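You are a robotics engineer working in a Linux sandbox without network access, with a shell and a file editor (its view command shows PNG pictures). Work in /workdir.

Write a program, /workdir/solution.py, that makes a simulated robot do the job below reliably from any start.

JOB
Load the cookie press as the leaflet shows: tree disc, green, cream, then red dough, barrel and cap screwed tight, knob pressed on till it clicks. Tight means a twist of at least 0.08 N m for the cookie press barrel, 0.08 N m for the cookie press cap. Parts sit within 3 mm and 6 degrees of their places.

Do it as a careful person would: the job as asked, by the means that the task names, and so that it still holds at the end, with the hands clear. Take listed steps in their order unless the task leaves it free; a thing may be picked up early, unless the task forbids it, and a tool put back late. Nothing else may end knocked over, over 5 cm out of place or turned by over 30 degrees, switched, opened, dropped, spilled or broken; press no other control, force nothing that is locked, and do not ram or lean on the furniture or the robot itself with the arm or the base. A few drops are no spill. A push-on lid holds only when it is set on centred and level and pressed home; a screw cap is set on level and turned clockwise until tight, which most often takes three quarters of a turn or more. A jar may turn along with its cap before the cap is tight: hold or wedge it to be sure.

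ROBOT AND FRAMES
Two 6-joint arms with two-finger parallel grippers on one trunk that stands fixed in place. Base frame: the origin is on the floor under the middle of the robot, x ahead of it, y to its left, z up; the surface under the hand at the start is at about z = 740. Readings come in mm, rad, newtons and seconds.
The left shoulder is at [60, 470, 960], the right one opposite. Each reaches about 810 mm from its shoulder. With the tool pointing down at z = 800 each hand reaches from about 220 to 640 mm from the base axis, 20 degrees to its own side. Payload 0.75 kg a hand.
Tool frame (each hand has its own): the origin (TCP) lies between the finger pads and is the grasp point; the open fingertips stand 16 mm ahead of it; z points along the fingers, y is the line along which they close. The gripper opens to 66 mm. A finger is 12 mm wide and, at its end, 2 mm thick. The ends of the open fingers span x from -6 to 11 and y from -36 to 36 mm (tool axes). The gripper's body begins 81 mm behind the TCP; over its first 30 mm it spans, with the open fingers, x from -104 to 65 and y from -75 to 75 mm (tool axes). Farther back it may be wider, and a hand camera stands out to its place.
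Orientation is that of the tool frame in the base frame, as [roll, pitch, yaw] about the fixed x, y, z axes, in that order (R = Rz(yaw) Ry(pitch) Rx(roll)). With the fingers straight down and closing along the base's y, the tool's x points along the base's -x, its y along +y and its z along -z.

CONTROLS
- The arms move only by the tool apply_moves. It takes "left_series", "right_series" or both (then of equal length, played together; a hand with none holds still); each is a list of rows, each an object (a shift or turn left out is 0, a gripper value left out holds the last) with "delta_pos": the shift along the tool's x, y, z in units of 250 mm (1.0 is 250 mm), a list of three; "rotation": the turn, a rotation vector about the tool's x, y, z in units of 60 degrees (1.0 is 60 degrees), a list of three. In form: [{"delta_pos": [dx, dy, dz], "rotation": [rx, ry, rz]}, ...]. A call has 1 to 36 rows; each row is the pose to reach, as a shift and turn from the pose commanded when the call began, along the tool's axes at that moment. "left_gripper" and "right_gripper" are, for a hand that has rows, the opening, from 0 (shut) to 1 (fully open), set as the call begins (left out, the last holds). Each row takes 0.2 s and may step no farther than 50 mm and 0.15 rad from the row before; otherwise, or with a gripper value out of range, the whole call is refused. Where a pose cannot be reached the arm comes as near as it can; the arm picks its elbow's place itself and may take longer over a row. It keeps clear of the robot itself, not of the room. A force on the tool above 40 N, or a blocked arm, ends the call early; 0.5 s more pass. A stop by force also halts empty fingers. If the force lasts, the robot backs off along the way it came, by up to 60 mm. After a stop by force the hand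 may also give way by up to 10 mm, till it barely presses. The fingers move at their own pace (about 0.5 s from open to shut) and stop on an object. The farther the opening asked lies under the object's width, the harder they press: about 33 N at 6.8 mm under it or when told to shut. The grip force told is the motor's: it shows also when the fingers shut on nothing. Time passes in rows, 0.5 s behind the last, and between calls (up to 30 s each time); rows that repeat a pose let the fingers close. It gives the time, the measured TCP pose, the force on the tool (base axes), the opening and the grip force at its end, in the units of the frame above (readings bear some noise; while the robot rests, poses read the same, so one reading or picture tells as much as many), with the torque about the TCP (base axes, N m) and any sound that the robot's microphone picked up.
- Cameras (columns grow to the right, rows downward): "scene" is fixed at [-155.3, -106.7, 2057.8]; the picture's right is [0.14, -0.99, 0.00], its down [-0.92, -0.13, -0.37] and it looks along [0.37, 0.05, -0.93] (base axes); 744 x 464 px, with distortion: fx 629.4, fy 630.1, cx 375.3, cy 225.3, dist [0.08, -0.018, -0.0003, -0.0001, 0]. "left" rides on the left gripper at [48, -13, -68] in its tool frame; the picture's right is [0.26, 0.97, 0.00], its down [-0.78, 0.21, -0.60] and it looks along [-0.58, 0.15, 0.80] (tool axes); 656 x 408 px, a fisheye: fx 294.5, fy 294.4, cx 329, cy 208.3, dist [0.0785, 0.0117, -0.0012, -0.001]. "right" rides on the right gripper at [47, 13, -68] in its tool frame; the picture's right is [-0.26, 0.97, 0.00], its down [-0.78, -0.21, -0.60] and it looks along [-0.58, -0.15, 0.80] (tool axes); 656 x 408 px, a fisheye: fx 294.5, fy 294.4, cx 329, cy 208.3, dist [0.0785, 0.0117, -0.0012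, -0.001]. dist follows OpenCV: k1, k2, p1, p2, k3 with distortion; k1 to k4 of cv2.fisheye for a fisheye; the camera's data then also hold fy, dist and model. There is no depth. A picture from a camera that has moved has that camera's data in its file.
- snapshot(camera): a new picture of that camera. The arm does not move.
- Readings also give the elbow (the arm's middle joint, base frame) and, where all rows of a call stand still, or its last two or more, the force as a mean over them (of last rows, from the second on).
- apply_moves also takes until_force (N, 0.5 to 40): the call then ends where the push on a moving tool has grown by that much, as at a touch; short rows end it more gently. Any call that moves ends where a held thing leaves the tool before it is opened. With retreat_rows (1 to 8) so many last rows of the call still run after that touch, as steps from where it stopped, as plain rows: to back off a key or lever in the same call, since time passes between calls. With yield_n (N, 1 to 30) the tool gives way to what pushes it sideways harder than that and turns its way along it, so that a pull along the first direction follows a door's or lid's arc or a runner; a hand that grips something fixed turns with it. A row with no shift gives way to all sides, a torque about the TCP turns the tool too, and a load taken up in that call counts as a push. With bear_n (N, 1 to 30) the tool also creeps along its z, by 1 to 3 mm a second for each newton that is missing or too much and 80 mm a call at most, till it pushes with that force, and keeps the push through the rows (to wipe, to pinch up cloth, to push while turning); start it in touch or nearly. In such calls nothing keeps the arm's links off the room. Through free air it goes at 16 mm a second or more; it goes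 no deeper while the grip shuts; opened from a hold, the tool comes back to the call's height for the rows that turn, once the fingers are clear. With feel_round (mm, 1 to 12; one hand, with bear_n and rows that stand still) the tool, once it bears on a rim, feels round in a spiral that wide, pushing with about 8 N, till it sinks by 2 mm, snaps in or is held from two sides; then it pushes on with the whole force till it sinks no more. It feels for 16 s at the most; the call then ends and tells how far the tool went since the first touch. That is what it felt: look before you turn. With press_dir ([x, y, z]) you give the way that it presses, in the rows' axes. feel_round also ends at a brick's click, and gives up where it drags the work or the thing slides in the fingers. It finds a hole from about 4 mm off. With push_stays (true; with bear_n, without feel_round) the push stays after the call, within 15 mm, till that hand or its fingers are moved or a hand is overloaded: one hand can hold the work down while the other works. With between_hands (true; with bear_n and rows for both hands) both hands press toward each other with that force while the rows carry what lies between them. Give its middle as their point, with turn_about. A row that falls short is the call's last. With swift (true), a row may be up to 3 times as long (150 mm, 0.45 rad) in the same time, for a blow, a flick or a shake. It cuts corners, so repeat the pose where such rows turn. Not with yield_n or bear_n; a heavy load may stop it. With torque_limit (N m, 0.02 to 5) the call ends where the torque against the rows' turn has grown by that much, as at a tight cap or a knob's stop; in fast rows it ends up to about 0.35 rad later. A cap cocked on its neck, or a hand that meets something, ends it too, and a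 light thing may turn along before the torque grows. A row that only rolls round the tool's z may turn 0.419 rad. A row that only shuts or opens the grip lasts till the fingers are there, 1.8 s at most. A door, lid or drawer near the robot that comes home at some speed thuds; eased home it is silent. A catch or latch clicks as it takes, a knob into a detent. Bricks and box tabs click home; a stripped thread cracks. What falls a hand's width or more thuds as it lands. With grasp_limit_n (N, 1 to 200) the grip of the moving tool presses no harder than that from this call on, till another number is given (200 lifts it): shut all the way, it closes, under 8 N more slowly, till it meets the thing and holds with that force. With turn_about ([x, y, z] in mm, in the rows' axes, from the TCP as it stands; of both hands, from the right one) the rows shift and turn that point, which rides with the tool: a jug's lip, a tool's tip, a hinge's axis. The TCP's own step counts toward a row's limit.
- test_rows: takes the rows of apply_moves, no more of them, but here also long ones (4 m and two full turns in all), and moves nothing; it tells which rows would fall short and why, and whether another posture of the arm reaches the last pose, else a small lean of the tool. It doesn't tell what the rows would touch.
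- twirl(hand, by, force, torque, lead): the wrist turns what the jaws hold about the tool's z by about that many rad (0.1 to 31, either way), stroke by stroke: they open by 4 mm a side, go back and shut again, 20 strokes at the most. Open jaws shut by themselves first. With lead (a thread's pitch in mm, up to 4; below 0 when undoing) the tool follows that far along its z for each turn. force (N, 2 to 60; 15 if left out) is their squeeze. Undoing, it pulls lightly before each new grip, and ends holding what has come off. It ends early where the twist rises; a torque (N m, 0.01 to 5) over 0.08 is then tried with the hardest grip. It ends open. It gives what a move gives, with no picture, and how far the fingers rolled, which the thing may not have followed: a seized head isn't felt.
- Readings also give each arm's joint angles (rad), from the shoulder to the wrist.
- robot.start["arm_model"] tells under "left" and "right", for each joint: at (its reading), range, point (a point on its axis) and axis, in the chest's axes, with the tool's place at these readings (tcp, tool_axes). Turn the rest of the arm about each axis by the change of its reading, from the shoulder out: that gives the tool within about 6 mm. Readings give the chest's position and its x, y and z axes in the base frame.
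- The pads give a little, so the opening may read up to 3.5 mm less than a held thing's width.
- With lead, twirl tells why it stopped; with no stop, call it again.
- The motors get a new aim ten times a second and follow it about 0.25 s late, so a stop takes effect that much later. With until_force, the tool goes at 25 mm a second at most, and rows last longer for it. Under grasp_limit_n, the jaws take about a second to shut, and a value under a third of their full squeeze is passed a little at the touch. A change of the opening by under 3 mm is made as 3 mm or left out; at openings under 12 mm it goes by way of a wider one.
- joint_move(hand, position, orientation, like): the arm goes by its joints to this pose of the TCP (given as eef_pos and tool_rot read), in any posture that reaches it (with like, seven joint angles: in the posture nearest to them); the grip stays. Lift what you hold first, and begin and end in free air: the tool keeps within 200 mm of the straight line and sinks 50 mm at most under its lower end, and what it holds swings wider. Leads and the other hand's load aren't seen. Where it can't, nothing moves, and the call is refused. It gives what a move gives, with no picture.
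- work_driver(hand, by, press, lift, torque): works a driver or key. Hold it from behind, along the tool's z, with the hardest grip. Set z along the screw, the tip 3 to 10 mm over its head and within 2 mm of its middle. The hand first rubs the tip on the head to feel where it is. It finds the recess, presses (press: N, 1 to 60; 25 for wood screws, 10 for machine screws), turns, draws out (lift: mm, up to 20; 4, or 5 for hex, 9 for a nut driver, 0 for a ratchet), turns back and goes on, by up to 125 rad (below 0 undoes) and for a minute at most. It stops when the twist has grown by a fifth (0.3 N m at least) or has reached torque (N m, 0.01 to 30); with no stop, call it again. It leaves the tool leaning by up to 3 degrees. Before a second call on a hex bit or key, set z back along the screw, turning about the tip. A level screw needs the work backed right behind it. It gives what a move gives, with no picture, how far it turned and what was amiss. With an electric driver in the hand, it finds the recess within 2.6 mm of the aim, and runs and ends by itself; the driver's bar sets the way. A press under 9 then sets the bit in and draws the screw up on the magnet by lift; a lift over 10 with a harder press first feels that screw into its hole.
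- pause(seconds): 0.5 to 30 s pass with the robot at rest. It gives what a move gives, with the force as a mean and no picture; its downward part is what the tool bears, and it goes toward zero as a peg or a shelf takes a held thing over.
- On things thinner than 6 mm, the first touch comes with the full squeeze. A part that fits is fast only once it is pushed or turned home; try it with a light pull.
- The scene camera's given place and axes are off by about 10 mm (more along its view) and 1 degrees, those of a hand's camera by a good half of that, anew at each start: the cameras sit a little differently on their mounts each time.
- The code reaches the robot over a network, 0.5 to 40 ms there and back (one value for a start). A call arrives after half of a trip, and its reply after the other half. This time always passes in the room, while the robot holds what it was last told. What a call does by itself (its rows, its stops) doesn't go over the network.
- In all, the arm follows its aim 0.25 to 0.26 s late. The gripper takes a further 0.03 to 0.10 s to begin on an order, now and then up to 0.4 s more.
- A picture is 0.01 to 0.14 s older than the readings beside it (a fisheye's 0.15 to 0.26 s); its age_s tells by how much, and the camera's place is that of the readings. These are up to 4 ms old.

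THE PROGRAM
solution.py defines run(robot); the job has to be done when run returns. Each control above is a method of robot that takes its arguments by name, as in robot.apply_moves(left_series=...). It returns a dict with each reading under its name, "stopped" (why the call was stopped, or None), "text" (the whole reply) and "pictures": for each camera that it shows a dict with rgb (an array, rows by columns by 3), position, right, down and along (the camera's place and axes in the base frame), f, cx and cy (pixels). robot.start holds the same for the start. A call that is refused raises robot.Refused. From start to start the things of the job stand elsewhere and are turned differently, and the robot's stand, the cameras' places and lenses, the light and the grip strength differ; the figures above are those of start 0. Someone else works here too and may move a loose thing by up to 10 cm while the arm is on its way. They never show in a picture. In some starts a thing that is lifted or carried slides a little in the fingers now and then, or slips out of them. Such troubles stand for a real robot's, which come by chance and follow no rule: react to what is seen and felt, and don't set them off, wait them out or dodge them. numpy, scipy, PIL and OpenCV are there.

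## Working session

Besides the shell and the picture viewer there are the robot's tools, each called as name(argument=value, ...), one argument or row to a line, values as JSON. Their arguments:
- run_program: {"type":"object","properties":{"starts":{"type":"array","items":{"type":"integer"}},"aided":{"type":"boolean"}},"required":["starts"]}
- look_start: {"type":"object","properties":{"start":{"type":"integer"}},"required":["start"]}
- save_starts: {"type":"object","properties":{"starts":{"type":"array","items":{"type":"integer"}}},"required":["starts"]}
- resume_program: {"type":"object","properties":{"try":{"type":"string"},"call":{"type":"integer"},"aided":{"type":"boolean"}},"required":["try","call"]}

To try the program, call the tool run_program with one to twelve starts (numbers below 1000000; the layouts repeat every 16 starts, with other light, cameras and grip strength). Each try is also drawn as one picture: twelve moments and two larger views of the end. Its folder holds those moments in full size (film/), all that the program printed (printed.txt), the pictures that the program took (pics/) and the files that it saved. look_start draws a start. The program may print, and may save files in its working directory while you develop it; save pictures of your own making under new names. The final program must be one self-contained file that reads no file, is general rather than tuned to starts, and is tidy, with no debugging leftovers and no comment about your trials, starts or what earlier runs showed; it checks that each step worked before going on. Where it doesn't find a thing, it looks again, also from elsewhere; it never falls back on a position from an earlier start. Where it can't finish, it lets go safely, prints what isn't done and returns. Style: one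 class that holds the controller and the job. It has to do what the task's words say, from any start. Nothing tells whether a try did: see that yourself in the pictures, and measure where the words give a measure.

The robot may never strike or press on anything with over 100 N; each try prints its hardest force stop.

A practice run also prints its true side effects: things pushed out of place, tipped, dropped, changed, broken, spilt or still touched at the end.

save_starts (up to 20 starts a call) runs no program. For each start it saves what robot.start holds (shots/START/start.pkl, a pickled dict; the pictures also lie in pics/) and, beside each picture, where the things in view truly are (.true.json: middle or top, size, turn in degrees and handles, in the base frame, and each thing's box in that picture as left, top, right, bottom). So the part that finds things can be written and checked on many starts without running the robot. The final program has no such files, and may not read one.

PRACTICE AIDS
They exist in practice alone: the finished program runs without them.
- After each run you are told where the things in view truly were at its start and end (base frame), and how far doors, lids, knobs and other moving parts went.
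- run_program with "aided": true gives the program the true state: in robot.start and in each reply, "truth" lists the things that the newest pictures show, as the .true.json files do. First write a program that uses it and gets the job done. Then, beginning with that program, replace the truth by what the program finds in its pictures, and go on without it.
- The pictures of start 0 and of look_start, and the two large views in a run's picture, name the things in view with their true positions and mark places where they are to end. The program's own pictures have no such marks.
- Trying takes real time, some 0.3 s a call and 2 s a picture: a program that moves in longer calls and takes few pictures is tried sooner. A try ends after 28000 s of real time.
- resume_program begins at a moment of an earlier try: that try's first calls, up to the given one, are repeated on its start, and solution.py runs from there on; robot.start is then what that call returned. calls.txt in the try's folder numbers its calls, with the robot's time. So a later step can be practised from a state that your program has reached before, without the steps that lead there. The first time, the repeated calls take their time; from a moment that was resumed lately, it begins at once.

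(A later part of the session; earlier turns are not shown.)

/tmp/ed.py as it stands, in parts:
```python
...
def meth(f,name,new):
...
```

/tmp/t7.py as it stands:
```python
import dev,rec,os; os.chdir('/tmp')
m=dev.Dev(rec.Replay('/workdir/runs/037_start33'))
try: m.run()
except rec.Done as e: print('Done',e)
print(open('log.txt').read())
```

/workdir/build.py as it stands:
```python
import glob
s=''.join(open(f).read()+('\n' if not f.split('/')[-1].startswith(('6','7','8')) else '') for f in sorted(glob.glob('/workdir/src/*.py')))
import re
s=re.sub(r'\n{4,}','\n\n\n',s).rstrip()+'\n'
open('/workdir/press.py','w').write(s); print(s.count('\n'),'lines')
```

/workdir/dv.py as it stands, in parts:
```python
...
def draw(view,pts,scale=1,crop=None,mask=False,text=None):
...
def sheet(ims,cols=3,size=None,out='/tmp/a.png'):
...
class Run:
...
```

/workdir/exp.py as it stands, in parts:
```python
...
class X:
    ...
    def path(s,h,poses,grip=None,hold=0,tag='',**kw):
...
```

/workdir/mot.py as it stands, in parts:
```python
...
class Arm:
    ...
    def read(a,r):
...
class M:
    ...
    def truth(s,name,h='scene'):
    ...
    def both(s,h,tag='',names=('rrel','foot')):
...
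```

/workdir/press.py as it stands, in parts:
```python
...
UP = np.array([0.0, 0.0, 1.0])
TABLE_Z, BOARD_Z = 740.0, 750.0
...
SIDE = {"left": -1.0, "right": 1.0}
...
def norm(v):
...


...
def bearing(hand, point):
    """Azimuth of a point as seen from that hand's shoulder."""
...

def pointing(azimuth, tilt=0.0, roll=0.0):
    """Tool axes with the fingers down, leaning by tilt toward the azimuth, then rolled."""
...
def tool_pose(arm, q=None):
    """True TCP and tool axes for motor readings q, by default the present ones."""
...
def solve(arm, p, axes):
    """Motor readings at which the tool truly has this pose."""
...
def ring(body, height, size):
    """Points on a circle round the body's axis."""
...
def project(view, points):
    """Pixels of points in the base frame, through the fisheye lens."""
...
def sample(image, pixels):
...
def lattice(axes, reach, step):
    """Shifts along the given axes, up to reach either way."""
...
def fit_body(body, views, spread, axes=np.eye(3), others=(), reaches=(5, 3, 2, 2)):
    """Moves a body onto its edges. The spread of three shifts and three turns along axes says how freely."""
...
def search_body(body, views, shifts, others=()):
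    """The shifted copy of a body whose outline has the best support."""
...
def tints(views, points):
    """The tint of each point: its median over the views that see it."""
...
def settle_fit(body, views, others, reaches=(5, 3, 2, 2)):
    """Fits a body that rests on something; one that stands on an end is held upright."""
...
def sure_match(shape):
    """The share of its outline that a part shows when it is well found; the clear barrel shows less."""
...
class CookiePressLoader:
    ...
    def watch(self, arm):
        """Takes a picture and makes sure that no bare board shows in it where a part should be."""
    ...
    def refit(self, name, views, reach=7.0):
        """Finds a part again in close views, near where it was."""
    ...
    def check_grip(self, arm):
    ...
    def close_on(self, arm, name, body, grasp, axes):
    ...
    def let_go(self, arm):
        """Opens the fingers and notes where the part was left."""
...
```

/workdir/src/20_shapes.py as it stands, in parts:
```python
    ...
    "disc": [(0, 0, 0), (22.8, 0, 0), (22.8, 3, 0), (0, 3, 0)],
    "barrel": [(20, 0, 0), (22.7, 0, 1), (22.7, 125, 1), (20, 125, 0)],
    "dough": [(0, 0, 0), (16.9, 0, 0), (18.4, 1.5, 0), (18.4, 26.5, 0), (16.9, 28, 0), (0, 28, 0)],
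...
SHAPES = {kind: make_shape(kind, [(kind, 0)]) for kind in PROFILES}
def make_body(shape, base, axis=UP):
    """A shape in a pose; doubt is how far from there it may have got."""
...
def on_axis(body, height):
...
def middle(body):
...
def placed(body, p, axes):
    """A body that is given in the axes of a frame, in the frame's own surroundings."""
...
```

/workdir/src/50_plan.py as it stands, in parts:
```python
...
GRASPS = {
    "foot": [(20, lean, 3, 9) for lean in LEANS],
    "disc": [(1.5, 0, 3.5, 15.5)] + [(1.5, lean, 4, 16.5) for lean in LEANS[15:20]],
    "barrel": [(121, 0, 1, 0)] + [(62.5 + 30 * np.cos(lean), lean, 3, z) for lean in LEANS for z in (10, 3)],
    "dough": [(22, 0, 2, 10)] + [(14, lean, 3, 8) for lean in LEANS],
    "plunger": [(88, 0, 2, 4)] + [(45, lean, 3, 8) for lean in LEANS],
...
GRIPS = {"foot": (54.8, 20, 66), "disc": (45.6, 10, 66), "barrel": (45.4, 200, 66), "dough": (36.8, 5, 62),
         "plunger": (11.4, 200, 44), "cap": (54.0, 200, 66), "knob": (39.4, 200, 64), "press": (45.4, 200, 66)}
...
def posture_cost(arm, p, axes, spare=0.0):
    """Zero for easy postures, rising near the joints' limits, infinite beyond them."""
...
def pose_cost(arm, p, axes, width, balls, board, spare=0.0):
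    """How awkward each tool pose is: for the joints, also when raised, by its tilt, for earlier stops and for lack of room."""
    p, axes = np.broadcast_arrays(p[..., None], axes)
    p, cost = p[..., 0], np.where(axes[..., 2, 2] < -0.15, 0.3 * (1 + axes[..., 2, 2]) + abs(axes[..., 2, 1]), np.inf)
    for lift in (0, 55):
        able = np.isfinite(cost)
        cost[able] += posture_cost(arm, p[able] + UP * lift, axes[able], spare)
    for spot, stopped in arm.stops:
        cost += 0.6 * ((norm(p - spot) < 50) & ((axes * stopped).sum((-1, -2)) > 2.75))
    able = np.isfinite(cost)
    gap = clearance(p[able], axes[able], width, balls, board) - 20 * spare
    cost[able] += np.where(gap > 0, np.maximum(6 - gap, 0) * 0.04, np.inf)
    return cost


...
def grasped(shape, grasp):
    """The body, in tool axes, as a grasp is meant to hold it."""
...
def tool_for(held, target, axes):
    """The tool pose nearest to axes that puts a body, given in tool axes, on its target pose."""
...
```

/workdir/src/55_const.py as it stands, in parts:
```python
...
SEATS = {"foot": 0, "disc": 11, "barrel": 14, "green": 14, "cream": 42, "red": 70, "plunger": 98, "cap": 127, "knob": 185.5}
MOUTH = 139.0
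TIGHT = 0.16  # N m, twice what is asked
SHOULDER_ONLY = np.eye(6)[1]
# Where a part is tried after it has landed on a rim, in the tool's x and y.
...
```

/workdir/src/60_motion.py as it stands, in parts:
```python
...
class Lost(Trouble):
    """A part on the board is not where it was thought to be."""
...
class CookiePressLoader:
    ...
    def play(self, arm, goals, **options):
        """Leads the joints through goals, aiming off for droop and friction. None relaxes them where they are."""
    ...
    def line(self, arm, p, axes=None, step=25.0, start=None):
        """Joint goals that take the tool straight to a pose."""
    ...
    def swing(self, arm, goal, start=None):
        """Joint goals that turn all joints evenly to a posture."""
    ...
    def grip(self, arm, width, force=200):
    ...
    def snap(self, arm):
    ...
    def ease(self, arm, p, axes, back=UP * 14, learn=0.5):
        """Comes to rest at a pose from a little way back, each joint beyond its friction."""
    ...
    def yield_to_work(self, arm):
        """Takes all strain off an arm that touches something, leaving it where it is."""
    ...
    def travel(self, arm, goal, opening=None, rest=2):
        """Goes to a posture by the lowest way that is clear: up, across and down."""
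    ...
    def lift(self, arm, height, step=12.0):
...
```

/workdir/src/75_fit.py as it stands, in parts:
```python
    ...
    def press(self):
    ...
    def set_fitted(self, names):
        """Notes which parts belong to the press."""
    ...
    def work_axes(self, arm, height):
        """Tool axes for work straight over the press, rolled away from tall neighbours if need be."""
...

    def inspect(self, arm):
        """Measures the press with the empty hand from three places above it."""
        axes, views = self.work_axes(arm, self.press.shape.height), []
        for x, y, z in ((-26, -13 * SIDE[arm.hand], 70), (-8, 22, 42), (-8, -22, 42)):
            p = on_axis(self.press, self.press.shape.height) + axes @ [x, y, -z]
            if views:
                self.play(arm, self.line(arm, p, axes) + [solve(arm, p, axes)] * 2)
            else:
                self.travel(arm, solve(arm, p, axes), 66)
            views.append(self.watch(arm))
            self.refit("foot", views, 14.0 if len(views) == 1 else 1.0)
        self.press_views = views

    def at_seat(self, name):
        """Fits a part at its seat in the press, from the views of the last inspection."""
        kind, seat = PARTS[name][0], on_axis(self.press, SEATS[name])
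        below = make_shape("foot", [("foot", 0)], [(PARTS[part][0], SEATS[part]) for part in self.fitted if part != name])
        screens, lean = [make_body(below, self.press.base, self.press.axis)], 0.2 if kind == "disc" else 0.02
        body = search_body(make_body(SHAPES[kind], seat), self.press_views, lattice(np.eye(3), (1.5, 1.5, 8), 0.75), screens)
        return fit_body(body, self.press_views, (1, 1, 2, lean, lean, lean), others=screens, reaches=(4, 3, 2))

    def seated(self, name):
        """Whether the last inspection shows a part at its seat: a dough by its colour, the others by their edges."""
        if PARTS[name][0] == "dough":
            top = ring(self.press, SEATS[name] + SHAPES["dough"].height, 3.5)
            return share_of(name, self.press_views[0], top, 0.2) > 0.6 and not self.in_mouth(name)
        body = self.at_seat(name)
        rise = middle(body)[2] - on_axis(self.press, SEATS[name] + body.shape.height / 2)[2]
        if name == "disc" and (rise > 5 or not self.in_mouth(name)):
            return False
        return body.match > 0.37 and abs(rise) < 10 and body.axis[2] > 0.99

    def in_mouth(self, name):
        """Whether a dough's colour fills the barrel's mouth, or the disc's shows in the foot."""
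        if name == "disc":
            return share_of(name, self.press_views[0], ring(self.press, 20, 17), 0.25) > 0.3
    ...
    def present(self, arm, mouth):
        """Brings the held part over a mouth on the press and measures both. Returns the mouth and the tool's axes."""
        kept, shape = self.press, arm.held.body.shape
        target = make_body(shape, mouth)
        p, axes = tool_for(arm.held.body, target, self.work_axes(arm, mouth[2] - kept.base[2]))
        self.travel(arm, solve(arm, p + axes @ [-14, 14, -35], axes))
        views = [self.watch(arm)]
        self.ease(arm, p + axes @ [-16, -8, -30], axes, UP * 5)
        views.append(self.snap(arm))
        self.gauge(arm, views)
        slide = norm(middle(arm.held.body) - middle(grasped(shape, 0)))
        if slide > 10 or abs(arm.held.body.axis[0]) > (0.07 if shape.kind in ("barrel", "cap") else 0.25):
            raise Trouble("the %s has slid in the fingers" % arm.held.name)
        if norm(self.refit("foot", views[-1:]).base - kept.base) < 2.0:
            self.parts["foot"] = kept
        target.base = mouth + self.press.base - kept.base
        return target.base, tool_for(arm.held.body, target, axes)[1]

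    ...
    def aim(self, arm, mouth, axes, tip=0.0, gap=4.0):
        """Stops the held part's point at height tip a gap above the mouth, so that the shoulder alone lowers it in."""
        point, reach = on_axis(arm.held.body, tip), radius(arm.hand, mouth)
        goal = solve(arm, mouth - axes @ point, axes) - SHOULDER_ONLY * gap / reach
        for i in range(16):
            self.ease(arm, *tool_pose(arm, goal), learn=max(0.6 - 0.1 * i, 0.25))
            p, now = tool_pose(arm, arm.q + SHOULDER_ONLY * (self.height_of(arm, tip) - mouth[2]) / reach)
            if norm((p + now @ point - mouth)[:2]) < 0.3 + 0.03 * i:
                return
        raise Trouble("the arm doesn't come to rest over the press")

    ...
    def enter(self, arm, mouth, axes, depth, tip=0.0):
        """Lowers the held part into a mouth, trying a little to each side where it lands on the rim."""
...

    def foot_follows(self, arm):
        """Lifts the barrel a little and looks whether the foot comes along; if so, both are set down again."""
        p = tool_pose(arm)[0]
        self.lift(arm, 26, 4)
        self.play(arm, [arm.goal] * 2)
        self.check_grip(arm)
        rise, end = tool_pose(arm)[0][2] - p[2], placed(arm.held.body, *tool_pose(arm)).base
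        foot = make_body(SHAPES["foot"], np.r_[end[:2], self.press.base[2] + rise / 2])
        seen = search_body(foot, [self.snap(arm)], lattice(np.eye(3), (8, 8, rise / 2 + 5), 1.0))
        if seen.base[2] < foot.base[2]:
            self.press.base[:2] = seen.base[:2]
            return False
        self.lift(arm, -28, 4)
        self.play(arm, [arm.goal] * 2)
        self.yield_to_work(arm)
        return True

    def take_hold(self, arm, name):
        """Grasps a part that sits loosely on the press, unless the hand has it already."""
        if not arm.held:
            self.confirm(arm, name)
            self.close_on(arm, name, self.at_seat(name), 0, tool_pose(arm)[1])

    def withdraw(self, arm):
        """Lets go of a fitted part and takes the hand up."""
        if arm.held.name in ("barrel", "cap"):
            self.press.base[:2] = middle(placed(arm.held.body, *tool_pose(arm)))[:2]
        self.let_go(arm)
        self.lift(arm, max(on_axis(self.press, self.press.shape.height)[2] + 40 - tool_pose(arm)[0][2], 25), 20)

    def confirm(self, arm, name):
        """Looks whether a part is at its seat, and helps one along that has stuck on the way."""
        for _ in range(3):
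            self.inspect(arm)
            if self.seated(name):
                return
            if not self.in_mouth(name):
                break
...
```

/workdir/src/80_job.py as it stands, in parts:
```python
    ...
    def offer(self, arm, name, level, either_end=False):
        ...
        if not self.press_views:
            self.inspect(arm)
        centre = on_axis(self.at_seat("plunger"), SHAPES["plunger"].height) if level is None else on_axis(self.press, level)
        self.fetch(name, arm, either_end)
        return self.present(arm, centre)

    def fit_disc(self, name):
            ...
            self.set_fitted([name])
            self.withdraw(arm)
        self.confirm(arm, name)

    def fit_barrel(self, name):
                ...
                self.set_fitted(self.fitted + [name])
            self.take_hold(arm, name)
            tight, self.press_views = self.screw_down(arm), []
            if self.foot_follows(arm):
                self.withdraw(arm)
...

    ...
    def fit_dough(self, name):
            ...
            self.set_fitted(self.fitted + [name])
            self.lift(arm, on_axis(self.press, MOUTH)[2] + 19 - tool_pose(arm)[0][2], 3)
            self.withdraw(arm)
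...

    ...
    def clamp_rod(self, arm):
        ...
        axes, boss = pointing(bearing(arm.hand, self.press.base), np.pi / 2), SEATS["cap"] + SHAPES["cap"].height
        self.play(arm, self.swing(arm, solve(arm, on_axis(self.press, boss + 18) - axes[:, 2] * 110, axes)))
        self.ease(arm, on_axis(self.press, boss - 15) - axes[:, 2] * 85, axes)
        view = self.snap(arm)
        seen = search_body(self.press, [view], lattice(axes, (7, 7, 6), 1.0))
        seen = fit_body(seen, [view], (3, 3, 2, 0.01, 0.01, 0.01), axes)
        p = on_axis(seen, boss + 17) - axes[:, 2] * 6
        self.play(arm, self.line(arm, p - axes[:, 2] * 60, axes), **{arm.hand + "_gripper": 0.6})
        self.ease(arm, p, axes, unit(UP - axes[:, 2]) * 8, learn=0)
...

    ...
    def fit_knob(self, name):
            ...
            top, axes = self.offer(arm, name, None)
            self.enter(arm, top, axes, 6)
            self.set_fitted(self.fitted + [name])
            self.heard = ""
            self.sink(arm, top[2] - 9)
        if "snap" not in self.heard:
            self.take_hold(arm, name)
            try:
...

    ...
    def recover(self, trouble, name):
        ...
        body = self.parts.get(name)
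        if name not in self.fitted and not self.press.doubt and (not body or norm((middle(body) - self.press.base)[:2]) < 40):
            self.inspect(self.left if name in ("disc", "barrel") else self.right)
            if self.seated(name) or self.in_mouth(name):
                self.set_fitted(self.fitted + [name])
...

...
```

```bash
cd /workdir && cat > /tmp/e1.py <<'EOF'
import sys; sys.path.insert(0,'/tmp'); from ed import *
sub('20_shapes.py','"barrel": [(20, 0, 0), (22.7, 0, 1), (22.7, 125, 1), (20, 125, 0)],','"barrel": [(20, 0, 0), (22.7, 0, 1), (22.7, 125, 1), (20, 125, 0)],')
sub('50_plan.py','''        cost[able] += posture_cost(arm, p[able] + UP * lift, axes[able], spare)
''','''        cost[able] += posture_cost(arm, p[able] + UP * lift, axes[able], spare)
    able = np.isfinite(cost)
    cost[able] += np.where(np.isfinite(posture_cost(arm, p[able] - axes[able][..., 2] * 52, axes[able])), 0, np.inf)
''')
meth('75_fit.py','inspect','''
    def inspect(self, arm):
        """Measures the press with the empty hand from three places above it."""
        axes, views = self.work_axes(arm, self.press.shape.height), []
        for x, y, z in ((-26, -13 * SIDE[arm.hand], 70), (-8, 22, 42), (-8, -22, 42)):
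            p = on_axis(self.press, self.press.shape.height) + axes @ [x, y, -z]
            if views:
                self.play(arm, self.line(arm, p, axes) + [solve(arm, p, axes)] * 2)
            else:
                self.travel(arm, solve(arm, p, axes), 66)
            views.append(self.watch(arm))
        self.press_views = views
        if not any(self.in_mouth(name) for name in DOUGHS):
            self.parts["foot"] = make_body(self.press.shape, np.r_[self.press.base[:2], BOARD_Z])
            self.refit("foot", views, 14.0)

    def inspect_side(self, arm):
        """Measures the press from the side, where the knob doesn't hide it."""
        axes, boss = pointing(bearing(arm.hand, self.press.base), np.pi / 2), SEATS["cap"] + SHAPES["cap"].height
        self.travel(arm, solve(arm, on_axis(self.press, boss + 18) - axes[:, 2] * 110, axes), 66, 0)
        self.ease(arm, on_axis(self.press, boss - 15) - axes[:, 2] * 85, axes)
        self.press_views = [self.snap(arm)]
        seen = search_body(self.press, self.press_views, lattice(axes, (7, 7, 6), 1.0))
        seen = fit_body(seen, self.press_views, (3, 3, 2, 0.01, 0.01, 0.01), axes)
        if seen.match < 0.7 * sure_match(seen.shape):
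            raise Lost("foot")
        self.parts["foot"] = seen

    def examine(self, name):
        """Inspects the press as suits a part's step."""
        if name == "knob":
            self.inspect_side(self.left)
        else:
            self.inspect(self.left if name in ("disc", "barrel") else self.right)
''')
sub('55_const.py','MOUTH = 139.0\n','MOUTH = 139.0\nDOUGHS = ("green", "cream", "red")\n')
sub('75_fit.py','''        if norm(self.refit("foot", views[-1:]).base - kept.base) < 2.0:
            self.parts["foot"] = kept
        target.base = mouth + self.press.base - kept.base
        return target.base, tool_for(arm.held.body, target, axes)[1]''','''        if norm((self.refit("foot", views[-1:], 10.0).base - kept.base)[:2]) > 5:
            raise Lost("foot")
        self.parts["foot"] = kept
        return tool_for(arm.held.body, target, axes)[1]''')
sub('75_fit.py','"""Brings the held part over a mouth on the press and measures both. Returns the mouth and the tool\'s axes."""','"""Brings the held part over a mouth on the press, gauges it and sees that the press has stayed. Returns the tool\'s axes."""')
sub('80_job.py','return self.present(arm, centre)','return centre, self.present(arm, centre)')
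sub('75_fit.py','for i in range(16):','for i in range(20):')
sub('75_fit.py','< 0.3 + 0.03 * i:','< 0.3 + 0.005 * i ** 2:')
meth('75_fit.py','foot_follows','''
    def foot_follows(self, arm):
        """Lifts the barrel and looks whether the foot comes along; if so, both are set down again."""
        start = tool_pose(arm)[0]
        self.lift(arm, 40, 5)
        self.play(arm, [arm.goal] * 2)
        self.check_grip(arm)
        rise, end = tool_pose(arm)[0][2] - start[2], placed(arm.held.body, *tool_pose(arm)).base
        foot, views = make_body(SHAPES["foot"], np.r_[end[:2], BOARD_Z]), [self.snap(arm)]
        stays, comes = (search_body(foot, views, lattice(np.eye(3), (22, 22, 4), 1.3) + UP * z) for z in (0, rise))
        if stays.support > comes.support:
            self.press.base[:2] = stays.base[:2]
            return False
        self.lift(arm, -42, 5)
        self.play(arm, [arm.goal] * 2)
        self.yield_to_work(arm)
        return True
''')
meth('75_fit.py','take_hold','''
    def take_hold(self, arm, name):
        """Grasps a part that sits loosely on the press, unless the hand has it already."""
        if arm.held:
            return
        self.confirm(arm, name)
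        body, axes = self.at_seat(name), self.work_axes(arm, SEATS[name] + GRASPS[name][0][0])
        p, axes = tool_for(grasped(body.shape, 0), body, axes)
        self.travel(arm, solve(arm, p + UP * 36, axes), GRIPS[name][2])
        if name == "knob":
            views = [self.snap(arm)]
            body = settle_fit(search_body(body, views, lattice(np.eye(3), (8, 8, 0), 0.7)), views, [])
        self.close_on(arm, name, body, 0, axes)
''')
meth('75_fit.py','withdraw','''
    def withdraw(self, arm):
        """Lets go of a fitted part and takes the hand up. Fingertips that can't open in the barrel are drawn out first."""
        _, squeeze, opening = GRIPS[arm.held.body.shape.kind]
        if arm.held.name in ("barrel", "cap"):
            self.press.base[:2] = middle(placed(arm.held.body, *tool_pose(arm)))[:2]
        self.let_go(arm)
        for _ in range(4):
            if arm.width < opening - 12:
                self.grip(arm, 0, squeeze)
                self.lift(arm, 5, 2)
                self.grip(arm, opening)
        self.lift(arm, max(on_axis(self.press, self.press.shape.height)[2] + 40 - tool_pose(arm)[0][2], 25), 20)
''')
sub('75_fit.py','''            self.inspect(arm)
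            if self.seated(name):''','''            self.examine(name)
            if self.seated(name):''')
sub('80_job.py','[2] + 19 - tool_pose','[2] + 21 - tool_pose')
sub('80_job.py','''        self.play(arm, self.swing(arm, solve(arm, on_axis(self.press, boss + 18) - axes[:, 2] * 110, axes)))
        self.ease(arm, on_axis(self.press, boss - 15) - axes[:, 2] * 85, axes)
        view = self.snap(arm)
        seen = search_body(self.press, [view], lattice(axes, (7, 7, 6), 1.0))
        seen = fit_body(seen, [view], (3, 3, 2, 0.01, 0.01, 0.01), axes)
        p = on_axis(seen, boss + 17) - axes[:, 2] * 6
''','''        self.inspect_side(arm)
        p = on_axis(self.press, boss + 17) - axes[:, 2] * 6
''')
sub('80_job.py','''            self.enter(arm, top, axes, 6)
            self.set_fitted(self.fitted + [name])
            self.heard = ""
''','''            self.heard = ""
            self.enter(arm, top, axes, 6)
            self.set_fitted(self.fitted + [name])
''')
sub('80_job.py','''            self.inspect(self.left if name in ("disc", "barrel") else self.right)
''','''            self.examine(name)
''')
sub('80_job.py','''        if name not in self.fitted and not self.press.doubt and (not body or norm((middle(body) - self.press.base)[:2]) < 40):
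''','''        near = not body or norm((middle(body) - self.press.base)[:2]) < 40
        if name not in self.fitted and near and not self.press.doubt and self.press.axis[2] > 0.99:
''')
EOF
python3 /tmp/e1.py && python3 build.py && cat > /tmp/t21.py <<'EOF'
from dv import *
import re
for d in sorted(glob.glob('runs/04[014]_start*'))[int(sys.argv[1])::2]:
    try: R=Run(d)
    except Exception as e: continue
    L=open(d+'/log.txt').read().splitlines()
    calls={v['call']:n for n,v in enumerate(R.D['views'])}
    for i,l in enumerate(L):
        if '> foot_follows' in l:
            c0=int(l.split()[0]); n=min(n for c,n in calls.items() if c>=c0)
            res=[x for x in L[i:i+8] if '= foot_follows' in x]
            v=R.view(n); t=v.truth.get('foot'); p,A=tool_pose(v.arm,v.q)
            end=p+A@[1,0,121]
            foot=make_body(SHAPES['foot'],np.r_[end[:2],750]); t0=time.time()
            s=[search_body(foot,[v],lattice(np.eye(3),(22,22,4),1.3)+UP*z) for z in (0,25)]
            print(d[-11:],n,'true z',t and t['centre'][2],res and res[0].split()[-1],' '.join('%.2f %s'%(b.support,b.base-foot.base) for b in s),'%.1fs'%(time.time()-t0),flush=True)
EOF
(./py /tmp/t21.py 0 > /tmp/o0 & ./py /tmp/t21.py 1 > /tmp/o1; wait; cat /tmp/o0 /tmp/o1)
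```

```text
1798 lines
041_start48 44 true z 764.0 False 0.61 [-1.3 -7.8 -1.3] 0.45 [-1.3 -5.2 21.1] 0.5s
041_start48 59 true z 785.0 True 0.50 [ 3.9 -1.3 -3.9] 0.53 [ 3.9 -2.6 22.4] 0.4s
041_start55 41 true z 764.0 False 0.54 [-3.9 -9.1  0. ] 0.39 [ 1.3 -6.5 21.1] 0.4s
041_start55 56 true z 787.0 True 0.43 [  1.3 -11.7   3.9] 0.50 [ 1.3 -9.1 21.1] 0.4s
044_start48 44 true z 764.0 False 0.58 [ 0.  -3.9  1.3] 0.45 [ 0.  -2.6 21.1] 0.5s
044_start48 68 true z 787.0 True 0.50 [ 3.9 -1.3 -1.3] 0.53 [ 2.6 -1.3 25. ] 0.4s
044_start58 43 true z 764.0 False 0.57 [ 7.8 -5.2 -1.3] 0.41 [ 6.5 -6.5 21.1] 0.4s
044_start58 83 true z 789.0 True 0.50 [ 6.5 -1.3 -3.9] 0.52 [ 6.5 -2.6 21.1] 0.4s
044_start60 47 true z 764.0 True 0.55 [ -3.9 -14.3   1.3] 0.41 [ -3.9 -13.   21.1] 0.5s
044_start62 79 true z 787.0 True 0.47 [ 2.6 -2.6 -1.3] 0.49 [ 1.3 -2.6 25. ] 0.5s
041_start53 52 true z 788.0 True 0.46 [ 5.2 -1.3 -3.9] 0.50 [ 3.9  0.  22.4] 0.5s
041_start56 43 true z 764.0 False 0.54 [ 1.3 -3.9 -1.3] 0.37 [ 6.5 -1.3 21.1] 0.5s
041_start56 58 true z 786.0 True 0.41 [ 9.1 -5.2 -3.9] 0.48 [ 7.8 -3.9 22.4] 0.4s
044_start57 43 true z 764.0 False 0.60 [-3.9 -9.1  0. ] 0.43 [-3.9 -7.8 21.1] 0.4s
044_start57 58 true z 787.0 True 0.50 [ 3.9 -3.9 -3.9] 0.57 [ 2.6 -3.9 21.1] 0.5s
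044_start59 41 true z 785.0 True 0.46 [7.8 0.  3.9] 0.51 [ 5.2 -1.3 22.4] 0.5s
044_start61 40 true z 764.0 False 0.59 [-2.6 -3.9  1.3] 0.44 [-1.3 -3.9 21.1] 0.5s
044_start61 95 true z 764.0 False 0.57 [-1.3 -9.1  0. ] 0.43 [-1.3 -6.5 21.1] 0.4s
044_start61 110 true z 785.0 True 0.47 [ 3.9 -1.3 -3.9] 0.50 [ 2.6 -1.3 21.1] 0.4s
044_start63 41 true z 786.0 True 0.46 [ 6.5 -2.6 -2.6] 0.51 [ 5.2 -3.9 22.4] 0.5s
```

```bash
cd /workdir && python3 - <<'EOF'
s=open('/tmp/t21.py').read()
s=s.replace("            print(d[-11:]","""            s2=[fit_body(b,[v],(10,10,1.0,.002,.002,.002)) for b in s]
            def blue(b,r):
                red, blue, green = tints([v], ring(b, 2, r)).T; seen=sample(v.free,project(v,ring(b,2,r)))>0
                return '%d/%d'%(((blue > 0.12) & (blue - red > 0.33)&seen).sum(),seen.sum())
            print(d[-11:],n,'true z',t and t['centre'][2],' '.join('%.2f %.2f %s in %s out %s|'%(a.support,b.match,b.base-foot.base,blue(b,32.5),blue(b,36.5)) for a,b in zip(s,s2)))
            if 0: print(d[-11:]""")
open('/tmp/t21.py','w').write(s)
EOF
(./py /tmp/t21.py 0 > /tmp/o0 & ./py /tmp/t21.py 1 > /tmp/o1; wait; cat /tmp/o0 /tmp/o1); ./py -c "
from dv import *
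ims=[]
for d,n in (('runs/044_start62',79),('runs/044_start60',47),('runs/044_start48',68),('runs/044_start48',44)):
    R=Run(d); v=R.view(n); ims.append(draw(v,[],2,(329,170,300,220)))
sheet(ims,2)
" 2>&1 | tail -3
```

```text
041_start48 44 true z 764.0 0.61 0.64 [-1.3 -7.4 -0.3] in 6/16 out 14/16| 0.45 0.32 [-1.1 -6.  20.5] in 10/16 out 16/16|
041_start48 59 true z 785.0 0.50 0.34 [ 4.8 -1.7 -5.7] in 6/16 out 12/16| 0.53 0.54 [ 3.7 -2.3 22.2] in 6/16 out 15/16|
041_start55 41 true z 764.0 0.54 0.56 [-3.7 -9.7 -0.3] in 3/16 out 14/16| 0.39 0.30 [ 1.1 -5.6 21.1] in 8/16 out 16/16|
041_start55 56 true z 787.0 0.43 0.35 [  1.1 -11.    5.3] in 2/16 out 8/16| 0.50 0.57 [ 1.3 -8.3 22.3] in 2/16 out 12/16|
044_start48 44 true z 764.0 0.58 0.62 [-0.8 -4.4  0.3] in 6/16 out 15/16| 0.45 0.32 [-0.1 -3.1 20.1] in 9/16 out 16/16|
044_start48 68 true z 787.0 0.50 0.33 [ 4.6 -1.2 -2.8] in 6/16 out 12/16| 0.53 0.56 [ 3.3 -1.2 24.1] in 6/16 out 14/16|
044_start58 43 true z 764.0 0.57 0.64 [ 8.5 -6.  -2.8] in 2/16 out 13/16| 0.41 0.32 [ 6.6 -6.3 21.7] in 8/16 out 14/16|
044_start58 83 true z 789.0 0.50 0.36 [ 6.8 -1.5 -4.9] in 3/16 out 10/16| 0.52 0.61 [ 5.6 -2.7 22.8] in 2/16 out 12/16|
044_start60 47 true z 764.0 0.55 0.60 [ -3.4 -14.8   0.9] in 2/16 out 12/16| 0.41 0.31 [ -3.9 -13.5  20.2] in 9/16 out 16/16|
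044_start62 79 true z 787.0 0.47 0.33 [ 3.3 -2.3 -2.5] in 4/16 out 8/16| 0.49 0.56 [ 1.9 -2.2 23.6] in 3/16 out 13/16|
041_start53 52 true z 788.0 0.46 0.33 [ 6.  -0.8 -4.6] in 3/16 out 8/16| 0.50 0.59 [ 3.3 -0.1 23.1] in 3/16 out 12/16|
041_start56 43 true z 764.0 0.54 0.55 [ 1.3 -4.4 -1.1] in 2/16 out 14/16| 0.37 0.27 [ 6.4 -1.1 21.3] in 10/16 out 16/16|
041_start56 58 true z 786.0 0.41 0.33 [ 8.9 -4.6 -4.4] in 2/16 out 7/16| 0.48 0.57 [ 8.1 -3.5 21.1] in 2/16 out 12/16|
044_start57 43 true z 764.0 0.60 0.62 [-3.8 -9.3 -0.6] in 3/16 out 12/16| 0.43 0.35 [-3.5 -8.  21.4] in 8/16 out 16/16|
044_start57 58 true z 787.0 0.50 0.34 [ 4.9 -3.8 -5.7] in 4/16 out 8/16| 0.57 0.58 [ 2.7 -4.2 21.3] in 3/16 out 12/16|
044_start59 41 true z 785.0 0.46 0.36 [ 7.3 -0.1  6. ] in 1/16 out 7/16| 0.51 0.57 [ 6.  -0.5 21.1] in 1/16 out 11/16|
044_start61 40 true z 764.0 0.59 0.62 [-1.8 -4.6  0.5] in 2/16 out 13/16| 0.44 0.33 [-1.7 -3.9 20.5] in 10/16 out 16/16|
044_start61 95 true z 764.0 0.57 0.61 [-1.  -9.   0.3] in 3/16 out 13/16| 0.43 0.31 [-0.8 -7.6 19.9] in 7/16 out 16/16|
044_start61 110 true z 785.0 0.47 0.29 [ 4.3 -0.9 -5.5] in 6/16 out 11/16| 0.50 0.57 [ 2.7 -1.5 20.5] in 5/16 out 15/16|
044_start63 41 true z 786.0 0.46 0.32 [ 6.7 -2.7 -2.6] in 4/16 out 11/16| 0.51 0.58 [ 5.5 -3.8 22. ] in 4/16 out 14/16|
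```

```bash
cd /workdir && cat > /tmp/e2.py <<'EOF'
import sys; sys.path.insert(0,'/tmp'); from ed import *
meth('75_fit.py','foot_follows','''
    def foot_follows(self, arm):
        """Lifts the barrel a little and looks whether the foot comes along; if so, both are set down again."""
        start = tool_pose(arm)[0]
        self.lift(arm, 28, 4)
        self.play(arm, [arm.goal] * 2)
        self.check_grip(arm)
        rise, end = tool_pose(arm)[0][2] - start[2], placed(arm.held.body, *tool_pose(arm)).base
        foot, views = make_body(SHAPES["foot"], np.r_[end[:2], BOARD_Z]), [self.snap(arm)]
        stays, comes = (settle_fit(search_body(foot, views, lattice(np.eye(3), (22, 22, 4), 1.3) + UP * z), views, [])
                        for z in (0, rise - 2))
        if stays.match > comes.match:
            self.press.base[:2] = stays.base[:2]
            return False
        self.lift(arm, -30, 4)
        self.play(arm, [arm.goal] * 2)
        self.yield_to_work(arm)
        return True
''')
EOF
python3 /tmp/e2.py && python3 build.py && ./py /tmp/t7.py 2>&1 | tail -3; cat > /tmp/t22.py <<'EOF'
from dv import *
for d in sorted(glob.glob('runs/04[014]_start*')):
    try: R=Run(d)
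    except Exception as e: continue
    for f in R.fits:
        if f['who'].startswith('clamp_rod'):
            v=R.view(f['views'][0]); b=f['result']
            seat=on_axis(b,SEATS['knob']); k=search_body(make_body(SHAPES['knob'],seat),[v],lattice(np.eye(3),(1.5,1.5,8),.75)); k=fit_body(k,[v],(1,1,2,.02,.02,.02),reaches=(4,3,2))
            print(d,v.n,'press m %.2f'%f['match'],b.base-f['body'].base,b.base[2],'knob m %.2f'%k.match,k.base-seat)
EOF
./py /tmp/t22.py
```

```text
1799 lines
  57  110.5    = plan foot False -> hop(right g20 lean30 -> [340.2 -69.1 750. ] t0.0) 
  57  110.5    > pick foot hop(right g20 lean30 -> [340.2 -69.1 750. ] t0.0)

runs/040_start49 102 press m 0.45 [-0.9  2.1 -1.2] 750.3091338221943 knob m 0.51 [-0.5 -0.9  7.3]
runs/040_start49 123 press m 0.44 [-0.4  0.3 -0.7] 751.5828352979843 knob m 0.44 [-0.6 -1.2  2.7]
runs/040_start49 144 press m 0.42 [ 1.3 -0.1  0.2] 754.1058289857834 knob m 0.48 [-1.2 -0.8  1.2]
runs/040_start49 165 press m 0.45 [-0.9  1.4 -1. ] 752.2869124680674 knob m 0.43 [-2.8 -1.2  1.4]
runs/040_start49 186 press m 0.48 [-0.8  1.2 -0.4] 752.1719306110582 knob m 0.48 [-1.6 -1.3  2.8]
runs/040_start49 207 press m 0.48 [ 1.5 -0.4 -0.3] 751.8737053634254 knob m 0.55 [-1.4 -1.2  0.7]
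runs/040_start50 97 press m 0.46 [-2.   1.  -0.4] 749.1659513095125 knob m 0.45 [-1.4  0.9  4.7]
runs/040_start52 94 press m 0.53 [-0.2  1.6 -0.3] 752.5406499453526 knob m 0.53 [-1.2 -1.1  5.6]
runs/041_start53 116 press m 0.48 [-2.1  2.2 -0.6] 753.0868621685474 knob m 0.51 [ 0.9 -1.9  5.2]
runs/041_start55 105 press m 0.41 [-0.4  2.  -0.6] 752.5142426533062 knob m 0.33 [-1.2 -1.9  6.6]
runs/041_start56 107 press m 0.50 [-0.9  2.9 -0.7] 750.1318545682424 knob m 0.44 [-0.3 -1.7  3.8]
runs/044_start48 120 press m 0.51 [ 1.4 -2.6  0.4] 748.2207715312971 knob m 0.48 [1.6 1.4 1.7]
runs/044_start57 113 press m 0.56 [-2.2  3.1 -1.3] 750.295655936621 knob m 0.50 [ 1.7 -0.8  4.7]
runs/044_start58 190 press m 0.54 [ 0.5  1.1 -0.3] 750.4896220624319 knob m 0.59 [2.  0.1 5.9]
runs/044_start59 102 press m 0.54 [-0.3 -0.2 -0.6] 750.793070300705 knob m 0.47 [ 2.2 -0.5  2.6]
runs/044_start63 117 press m 0.52 [-2.1  3.5 -1. ] 751.8082139191586 knob m 0.56 [ 0.9 -1.5  1.9]
```

```bash
cd /workdir && cp devwrap.py solution.py && cat solution.py
```

```text
import sys; sys.path.insert(0,'/workdir')
import dev
def run(robot): dev.drive(robot)
```

run_program(
  starts=[73,76,77,78,79,67,70,65],
  aided=true,
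)

```text
start 73: the program ran to its end; ended at 1172 s after 640 calls; force stops 0; side effects: none; picture: runs/045_start73/film.png
truly, at the start (base frame, mm): cookie press foot middle [447.0, -76.0, 764.0], turned 46.0 degrees; tree disc middle [371.0, 168.0, 761.0], turned -50.0 degrees; chilled green dough middle [311.0, -67.0, 764.0], turned -112.0 degrees; chilled cream dough middle [423.0, -228.0, 764.0], turned 149.0 degrees; chilled red dough middle [485.0, -357.0, 764.0], turned 78.0 degrees; cookie press plunger middle [511.0, -262.0, 800.0], turned -151.0 degrees; cookie press barrel middle [585.0, -54.0, 772.0], turned -172.0 degrees; cookie press cap middle [560.0, -348.0, 763.0], turned -175.0 degrees; cookie press knob middle [550.0, 233.0, 764.0], turned -158.0 degrees; flower disc middle [372.0, 83.0, 761.0], turned -50.0 degrees; star disc middle [371.0, 253.0, 761.0], turned -50.0 degrees; blue work board middle [443.0, -77.0, 750.0], turned -90.0 degrees
truly, at the end (base frame, mm): cookie press foot middle [409.0, -98.0, 764.0], turned 137.0 degrees; tree disc middle [410.0, -98.0, 762.0], turned 86.0 degrees; chilled green dough middle [410.0, -99.0, 778.0], turned 27.0 degrees; chilled cream dough middle [411.0, -98.0, 806.0], turned 175.0 degrees; chilled red dough middle [411.0, -98.0, 834.0], turned -8.0 degrees; cookie press plunger middle [410.0, -99.0, 898.0], turned 137.0 degrees; cookie press barrel middle [409.0, -98.0, 827.0], turned 174.0 degrees; cookie press cap middle [409.0, -98.0, 890.0], turned -35.0 degrees; cookie press knob middle [410.0, -99.0, 950.0], turned 30.0 degrees; star disc middle [371.0, 253.0, 761.0], turned -50.0 degrees
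The cookie press is loaded.
1172.1 real 1202

start 76: the program ran to its end; ended at 1092 s after 599 calls; force stops 0; side effects: none; picture: runs/045_start76/film.png
truly, at the start (base frame, mm): cookie press foot middle [340.0, -17.0, 764.0], turned 153.0 degrees; tree disc middle [285.0, 195.0, 761.0], turned -50.0 degrees; chilled green dough middle [377.0, -244.0, 764.0], turned -1.0 degrees; chilled cream dough middle [222.0, -334.0, 764.0], turned 57.0 degrees; chilled red dough middle [341.0, -409.0, 764.0], turned -5.0 degrees; cookie press plunger middle [480.0, -122.0, 800.0], turned 98.0 degrees; cookie press barrel middle [485.0, -20.0, 772.0], turned 67.0 degrees; cookie press cap middle [504.0, -388.0, 763.0], turned 94.0 degrees; cookie press knob middle [383.0, 274.0, 764.0], turned -50.0 degrees; flower disc middle [285.0, 110.0, 761.0], turned -50.0 degrees; blue work board middle [355.0, -50.0, 750.0], turned -90.0 degrees; star disc middle [285.0, 280.0, 761.0], turned -50.0 degrees; cookie press leaflet middle [662.0, -56.0, 873.0], turned -86.0 degrees
truly, at the end (base frame, mm): cookie press foot middle [295.0, -92.0, 764.0], turned -120.0 degrees; chilled green dough middle [296.0, -92.0, 778.0], turned -113.0 degrees; chilled cream dough middle [295.0, -91.0, 806.0], turned -57.0 degrees; chilled red dough middle [296.0, -93.0, 834.0], turned -108.0 degrees; cookie press plunger middle [295.0, -92.0, 898.0], turned -5.0 degrees; cookie press barrel middle [295.0, -92.0, 827.0], turned 20.0 degrees; cookie press cap middle [295.0, -92.0, 890.0], turned -8.0 degrees; cookie press knob middle [295.0, -93.0, 950.0], turned 2.0 degrees; star disc middle [285.0, 280.0, 761.0], turned -50.0 degrees
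The cookie press is loaded.
1092.2 real 1151

start 77: the program ran to its end; ended at 1330 s after 705 calls; force stops 0; side effects: none; picture: runs/045_start77/film.png
truly, at the start (base frame, mm): cookie press foot middle [362.0, 20.0, 764.0], turned 38.0 degrees; tree disc middle [328.0, 298.0, 761.0], turned -49.0 degrees; chilled green dough middle [267.0, -125.0, 764.0], turned 118.0 degrees; chilled cream dough middle [321.0, -330.0, 764.0], turned -13.0 degrees; chilled red dough middle [402.0, -355.0, 760.0], turned -40.0 degrees; cookie press plunger middle [466.0, 212.0, 800.0], turned 23.0 degrees; cookie press barrel middle [550.0, 98.0, 772.0], turned -24.0 degrees; cookie press cap middle [468.0, -252.0, 763.0], turned -83.0 degrees; cookie press knob middle [522.0, 378.0, 764.0], turned 144.0 degrees; flower disc middle [329.0, 213.0, 761.0], turned -49.0 degrees; blue work board middle [402.0, 55.0, 750.0], turned -89.0 degrees; star disc middle [326.0, 383.0, 761.0], turned -49.0 degrees
truly, at the end (base frame, mm): cookie press foot middle [400.0, -127.0, 764.0], turned -24.0 degrees; chilled green dough middle [399.0, -126.0, 778.0], turned -9.0 degrees; chilled cream dough middle [399.0, -128.0, 806.0], turned -92.0 degrees; chilled red dough middle [399.0, -129.0, 834.0], turned -4.0 degrees; cookie press plunger middle [400.0, -128.0, 898.0], turned -21.0 degrees; cookie press barrel middle [400.0, -127.0, 827.0], turned 167.0 degrees; cookie press cap middle [400.0, -127.0, 890.0], turned -67.0 degrees; cookie press knob middle [400.0, -128.0, 950.0], turned 120.0 degrees; star disc middle [326.0, 383.0, 761.0], turned -49.0 degrees; flower disc middle [329.0, 213.0, 761.0], turned -49.0 degrees
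The cookie press is loaded.
1329.7 real 1417

start 78: the program ran to its end; ended at 1180 s after 604 calls; force stops 0; side effects: none; picture: runs/045_start78/film.png
truly, at the start (base frame, mm): cookie press foot middle [401.0, -5.0, 764.0], turned 116.0 degrees; tree disc middle [381.0, 239.0, 761.0], turned -50.0 degrees; chilled green dough middle [479.0, -221.0, 764.0], turned -7.0 degrees; chilled cream dough middle [417.0, -180.0, 764.0], turned 37.0 degrees; chilled red dough middle [276.0, -167.0, 760.0], turned -117.0 degrees; cookie press plunger middle [602.0, 4.0, 800.0], turned 103.0 degrees; cookie press barrel middle [547.0, 242.0, 772.0], turned -136.0 degrees; cookie press cap middle [576.0, -315.0, 763.0], turned 51.0 degrees; cookie press knob middle [578.0, 332.0, 764.0], turned -71.0 degrees; flower disc middle [381.0, 154.0, 761.0], turned -50.0 degrees; blue work board middle [452.0, -6.0, 750.0], turned -90.0 degrees; star disc middle [381.0, 324.0, 761.0], turned -50.0 degrees
truly, at the end (base frame, mm): cookie press foot middle [325.0, -63.0, 764.0], turned 158.0 degrees; chilled green dough middle [324.0, -63.0, 778.0], turned 166.0 degrees; chilled cream dough middle [326.0, -63.0, 806.0], turned 23.0 degrees; chilled red dough middle [325.0, -65.0, 834.0], turned 173.0 degrees; cookie press plunger middle [325.0, -64.0, 898.0], turned 107.0 degrees; cookie press barrel middle [325.0, -63.0, 827.0], turned 128.0 degrees; cookie press cap middle [325.0, -63.0, 890.0], turned -174.0 degrees; cookie press knob middle [325.0, -64.0, 950.0], turned -8.0 degrees; star disc middle [381.0, 324.0, 761.0], turned -50.0 degrees; flower disc middle [381.0, 154.0, 761.0], turned -50.0 degrees
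The cookie press is loaded.
1180.3 real 1238

start 79: the program ran to its end; ended at 1044 s after 577 calls; force stops 0; side effects: none; picture: runs/045_start79/film.png
truly, at the start (base frame, mm): cookie press foot middle [394.0, 41.0, 764.0], turned 158.0 degrees; tree disc middle [335.0, 295.0, 761.0], turned -50.0 degrees; chilled green dough middle [283.0, 82.0, 764.0], turned 51.0 degrees; chilled cream dough middle [376.0, -65.0, 764.0], turned 6.0 degrees; chilled red dough middle [210.0, -142.0, 758.0], turned 89.0 degrees; cookie press plunger middle [517.0, 85.0, 800.0], turned -69.0 degrees; cookie press barrel middle [525.0, 206.0, 772.0], turned -156.0 degrees; cookie press cap middle [490.0, -67.0, 763.0], turned 88.0 degrees; cookie press knob middle [535.0, 360.0, 764.0], turned -174.0 degrees; flower disc middle [335.0, 210.0, 761.0], turned -50.0 degrees; star disc middle [335.0, 380.0, 761.0], turned -50.0 degrees; blue work board middle [405.0, 50.0, 750.0], turned -90.0 degrees
truly, at the end (base frame, mm): cookie press foot middle [341.0, -221.0, 764.0], turned -128.0 degrees; chilled green dough middle [341.0, -222.0, 778.0], turned -160.0 degrees; chilled cream dough middle [340.0, -220.0, 806.0], turned -76.0 degrees; chilled red dough middle [340.0, -222.0, 834.0], turned 28.0 degrees; cookie press plunger middle [341.0, -221.0, 898.0], turned 164.0 degrees; cookie press barrel middle [341.0, -221.0, 827.0], turned 152.0 degrees; cookie press cap middle [341.0, -221.0, 890.0], turned -33.0 degrees; cookie press knob middle [341.0, -221.0, 950.0], turned 161.0 degrees; star disc middle [335.0, 380.0, 761.0], turned -50.0 degrees; flower disc middle [335.0, 210.0, 761.0], turned -50.0 degrees
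The cookie press is loaded.
1043.6 real 1114

start 67: the program ran to its end; ended at 1030 s after 576 calls; force stops 0; side effects: none; picture: runs/045_start67/film.png
truly, at the start (base frame, mm): cookie press foot middle [359.0, 119.0, 764.0], turned 10.0 degrees; tree disc middle [385.0, 345.0, 761.0], turned -50.0 degrees; chilled green dough middle [550.0, -268.0, 764.0], turned -81.0 degrees; chilled cream dough middle [439.0, -207.0, 764.0], turned 99.0 degrees; chilled red dough middle [419.0, -46.0, 764.0], turned -64.0 degrees; cookie press plunger middle [573.0, 20.0, 800.0], turned -17.0 degrees; cookie press barrel middle [599.0, 142.0, 772.0], turned -145.0 degrees; cookie press cap middle [575.0, -50.0, 763.0], turned -91.0 degrees; cookie press knob middle [556.0, 465.0, 764.0], turned 106.0 degrees; flower disc middle [385.0, 260.0, 761.0], turned -50.0 degrees; blue work board middle [455.0, 100.0, 750.0], turned -90.0 degrees; star disc middle [385.0, 430.0, 761.0], turned -50.0 degrees
truly, at the end (base frame, mm): cookie press foot middle [324.0, -191.0, 764.0], turned 25.0 degrees; chilled green dough middle [324.0, -191.0, 778.0], turned 147.0 degrees; chilled cream dough middle [323.0, -191.0, 806.0], turned 7.0 degrees; chilled red dough middle [323.0, -192.0, 834.0], turned -8.0 degrees; cookie press plunger middle [324.0, -192.0, 898.0], turned -139.0 degrees; cookie press barrel middle [324.0, -191.0, 827.0], turned 95.0 degrees; cookie press cap middle [324.0, -191.0, 890.0], turned -171.0 degrees; cookie press knob middle [324.0, -192.0, 950.0], turned 148.0 degrees; star disc middle [385.0, 430.0, 761.0], turned -50.0 degrees; flower disc middle [385.0, 260.0, 761.0], turned -50.0 degrees
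The cookie press is loaded.
1029.7 real 1123

start 70: the program ran to its end; ended at 1602 s after 855 calls; force stops 0; side effects: none; picture: runs/045_start70/film.png
truly, at the start (base frame, mm): cookie press foot middle [556.0, -15.0, 764.0], turned -56.0 degrees; tree disc middle [481.0, 259.0, 761.0], turned -50.0 degrees; chilled green dough middle [396.0, -372.0, 764.0], turned 73.0 degrees; chilled cream dough middle [577.0, -272.0, 764.0], turned -4.0 degrees; chilled red dough middle [452.0, -105.0, 764.0], turned 127.0 degrees; cookie press plunger middle [611.0, -185.0, 800.0], turned 151.0 degrees; cookie press barrel middle [668.0, 265.0, 772.0], turned -1.0 degrees; cookie press cap middle [608.0, -340.0, 763.0], turned -86.0 degrees; cookie press knob middle [625.0, 350.0, 764.0], turned 96.0 degrees; flower disc middle [480.0, 174.0, 761.0], turned -50.0 degrees; star disc middle [481.0, 344.0, 761.0], turned -50.0 degrees; blue work board middle [549.0, 14.0, 750.0], turned -90.0 degrees
truly, at the end (base frame, mm): cookie press foot middle [430.0, -165.0, 764.0], turned 92.0 degrees; tree disc middle [430.0, -166.0, 762.0], turned 79.0 degrees; chilled green dough middle [429.0, -166.0, 778.0], turned -99.0 degrees; chilled cream dough middle [431.0, -166.0, 806.0], turned 25.0 degrees; chilled red dough middle [430.0, -165.0, 834.0], turned -18.0 degrees; cookie press plunger middle [430.0, -166.0, 898.0], turned 14.0 degrees; cookie press barrel middle [430.0, -165.0, 827.0], turned 29.0 degrees; cookie press cap middle [430.0, -165.0, 890.0], turned -52.0 degrees; cookie press knob middle [430.0, -166.0, 950.0], turned -129.0 degrees; star disc middle [481.0, 344.0, 761.0], turned -50.0 degrees
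The cookie press is loaded.
1602.5 real 1738

start 65: the program ran to its end; ended at 884 s after 502 calls; force stops 0; side effects: none; picture: runs/045_start65/film.png
truly, at the start (base frame, mm): cookie press foot middle [541.0, -127.0, 764.0], turned -162.0 degrees; tree disc middle [385.0, 145.0, 761.0], turned -50.0 degrees; chilled green dough middle [489.0, -477.0, 764.0], turned 46.0 degrees; chilled cream dough middle [448.0, -218.0, 764.0], turned 7.0 degrees; chilled red dough middle [362.0, -213.0, 764.0], turned -130.0 degrees; cookie press plunger middle [511.0, -226.0, 800.0], turned 125.0 degrees; cookie press barrel middle [579.0, 38.0, 772.0], turned -143.0 degrees; cookie press cap middle [552.0, -341.0, 763.0], turned 77.0 degrees; cookie press knob middle [577.0, 189.0, 764.0], turned 23.0 degrees; flower disc middle [385.0, 60.0, 761.0], turned -50.0 degrees; star disc middle [385.0, 230.0, 761.0], turned -50.0 degrees; blue work board middle [455.0, -100.0, 750.0], turned -90.0 degrees
truly, at the end (base frame, mm): cookie press foot middle [335.0, -102.0, 764.0], turned 90.0 degrees; chilled green dough middle [336.0, -101.0, 778.0], turned -15.0 degrees; chilled cream dough middle [336.0, -101.0, 806.0], turned -49.0 degrees; chilled red dough middle [335.0, -103.0, 834.0], turned 156.0 degrees; cookie press plunger middle [335.0, -102.0, 898.0], turned 59.0 degrees; cookie press barrel middle [335.0, -102.0, 827.0], turned -143.0 degrees; cookie press cap middle [335.0, -102.0, 890.0], turned -144.0 degrees; cookie press knob middle [335.0, -102.0, 950.0], turned -166.0 degrees
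The cookie press is loaded.
883.8 real 949
```

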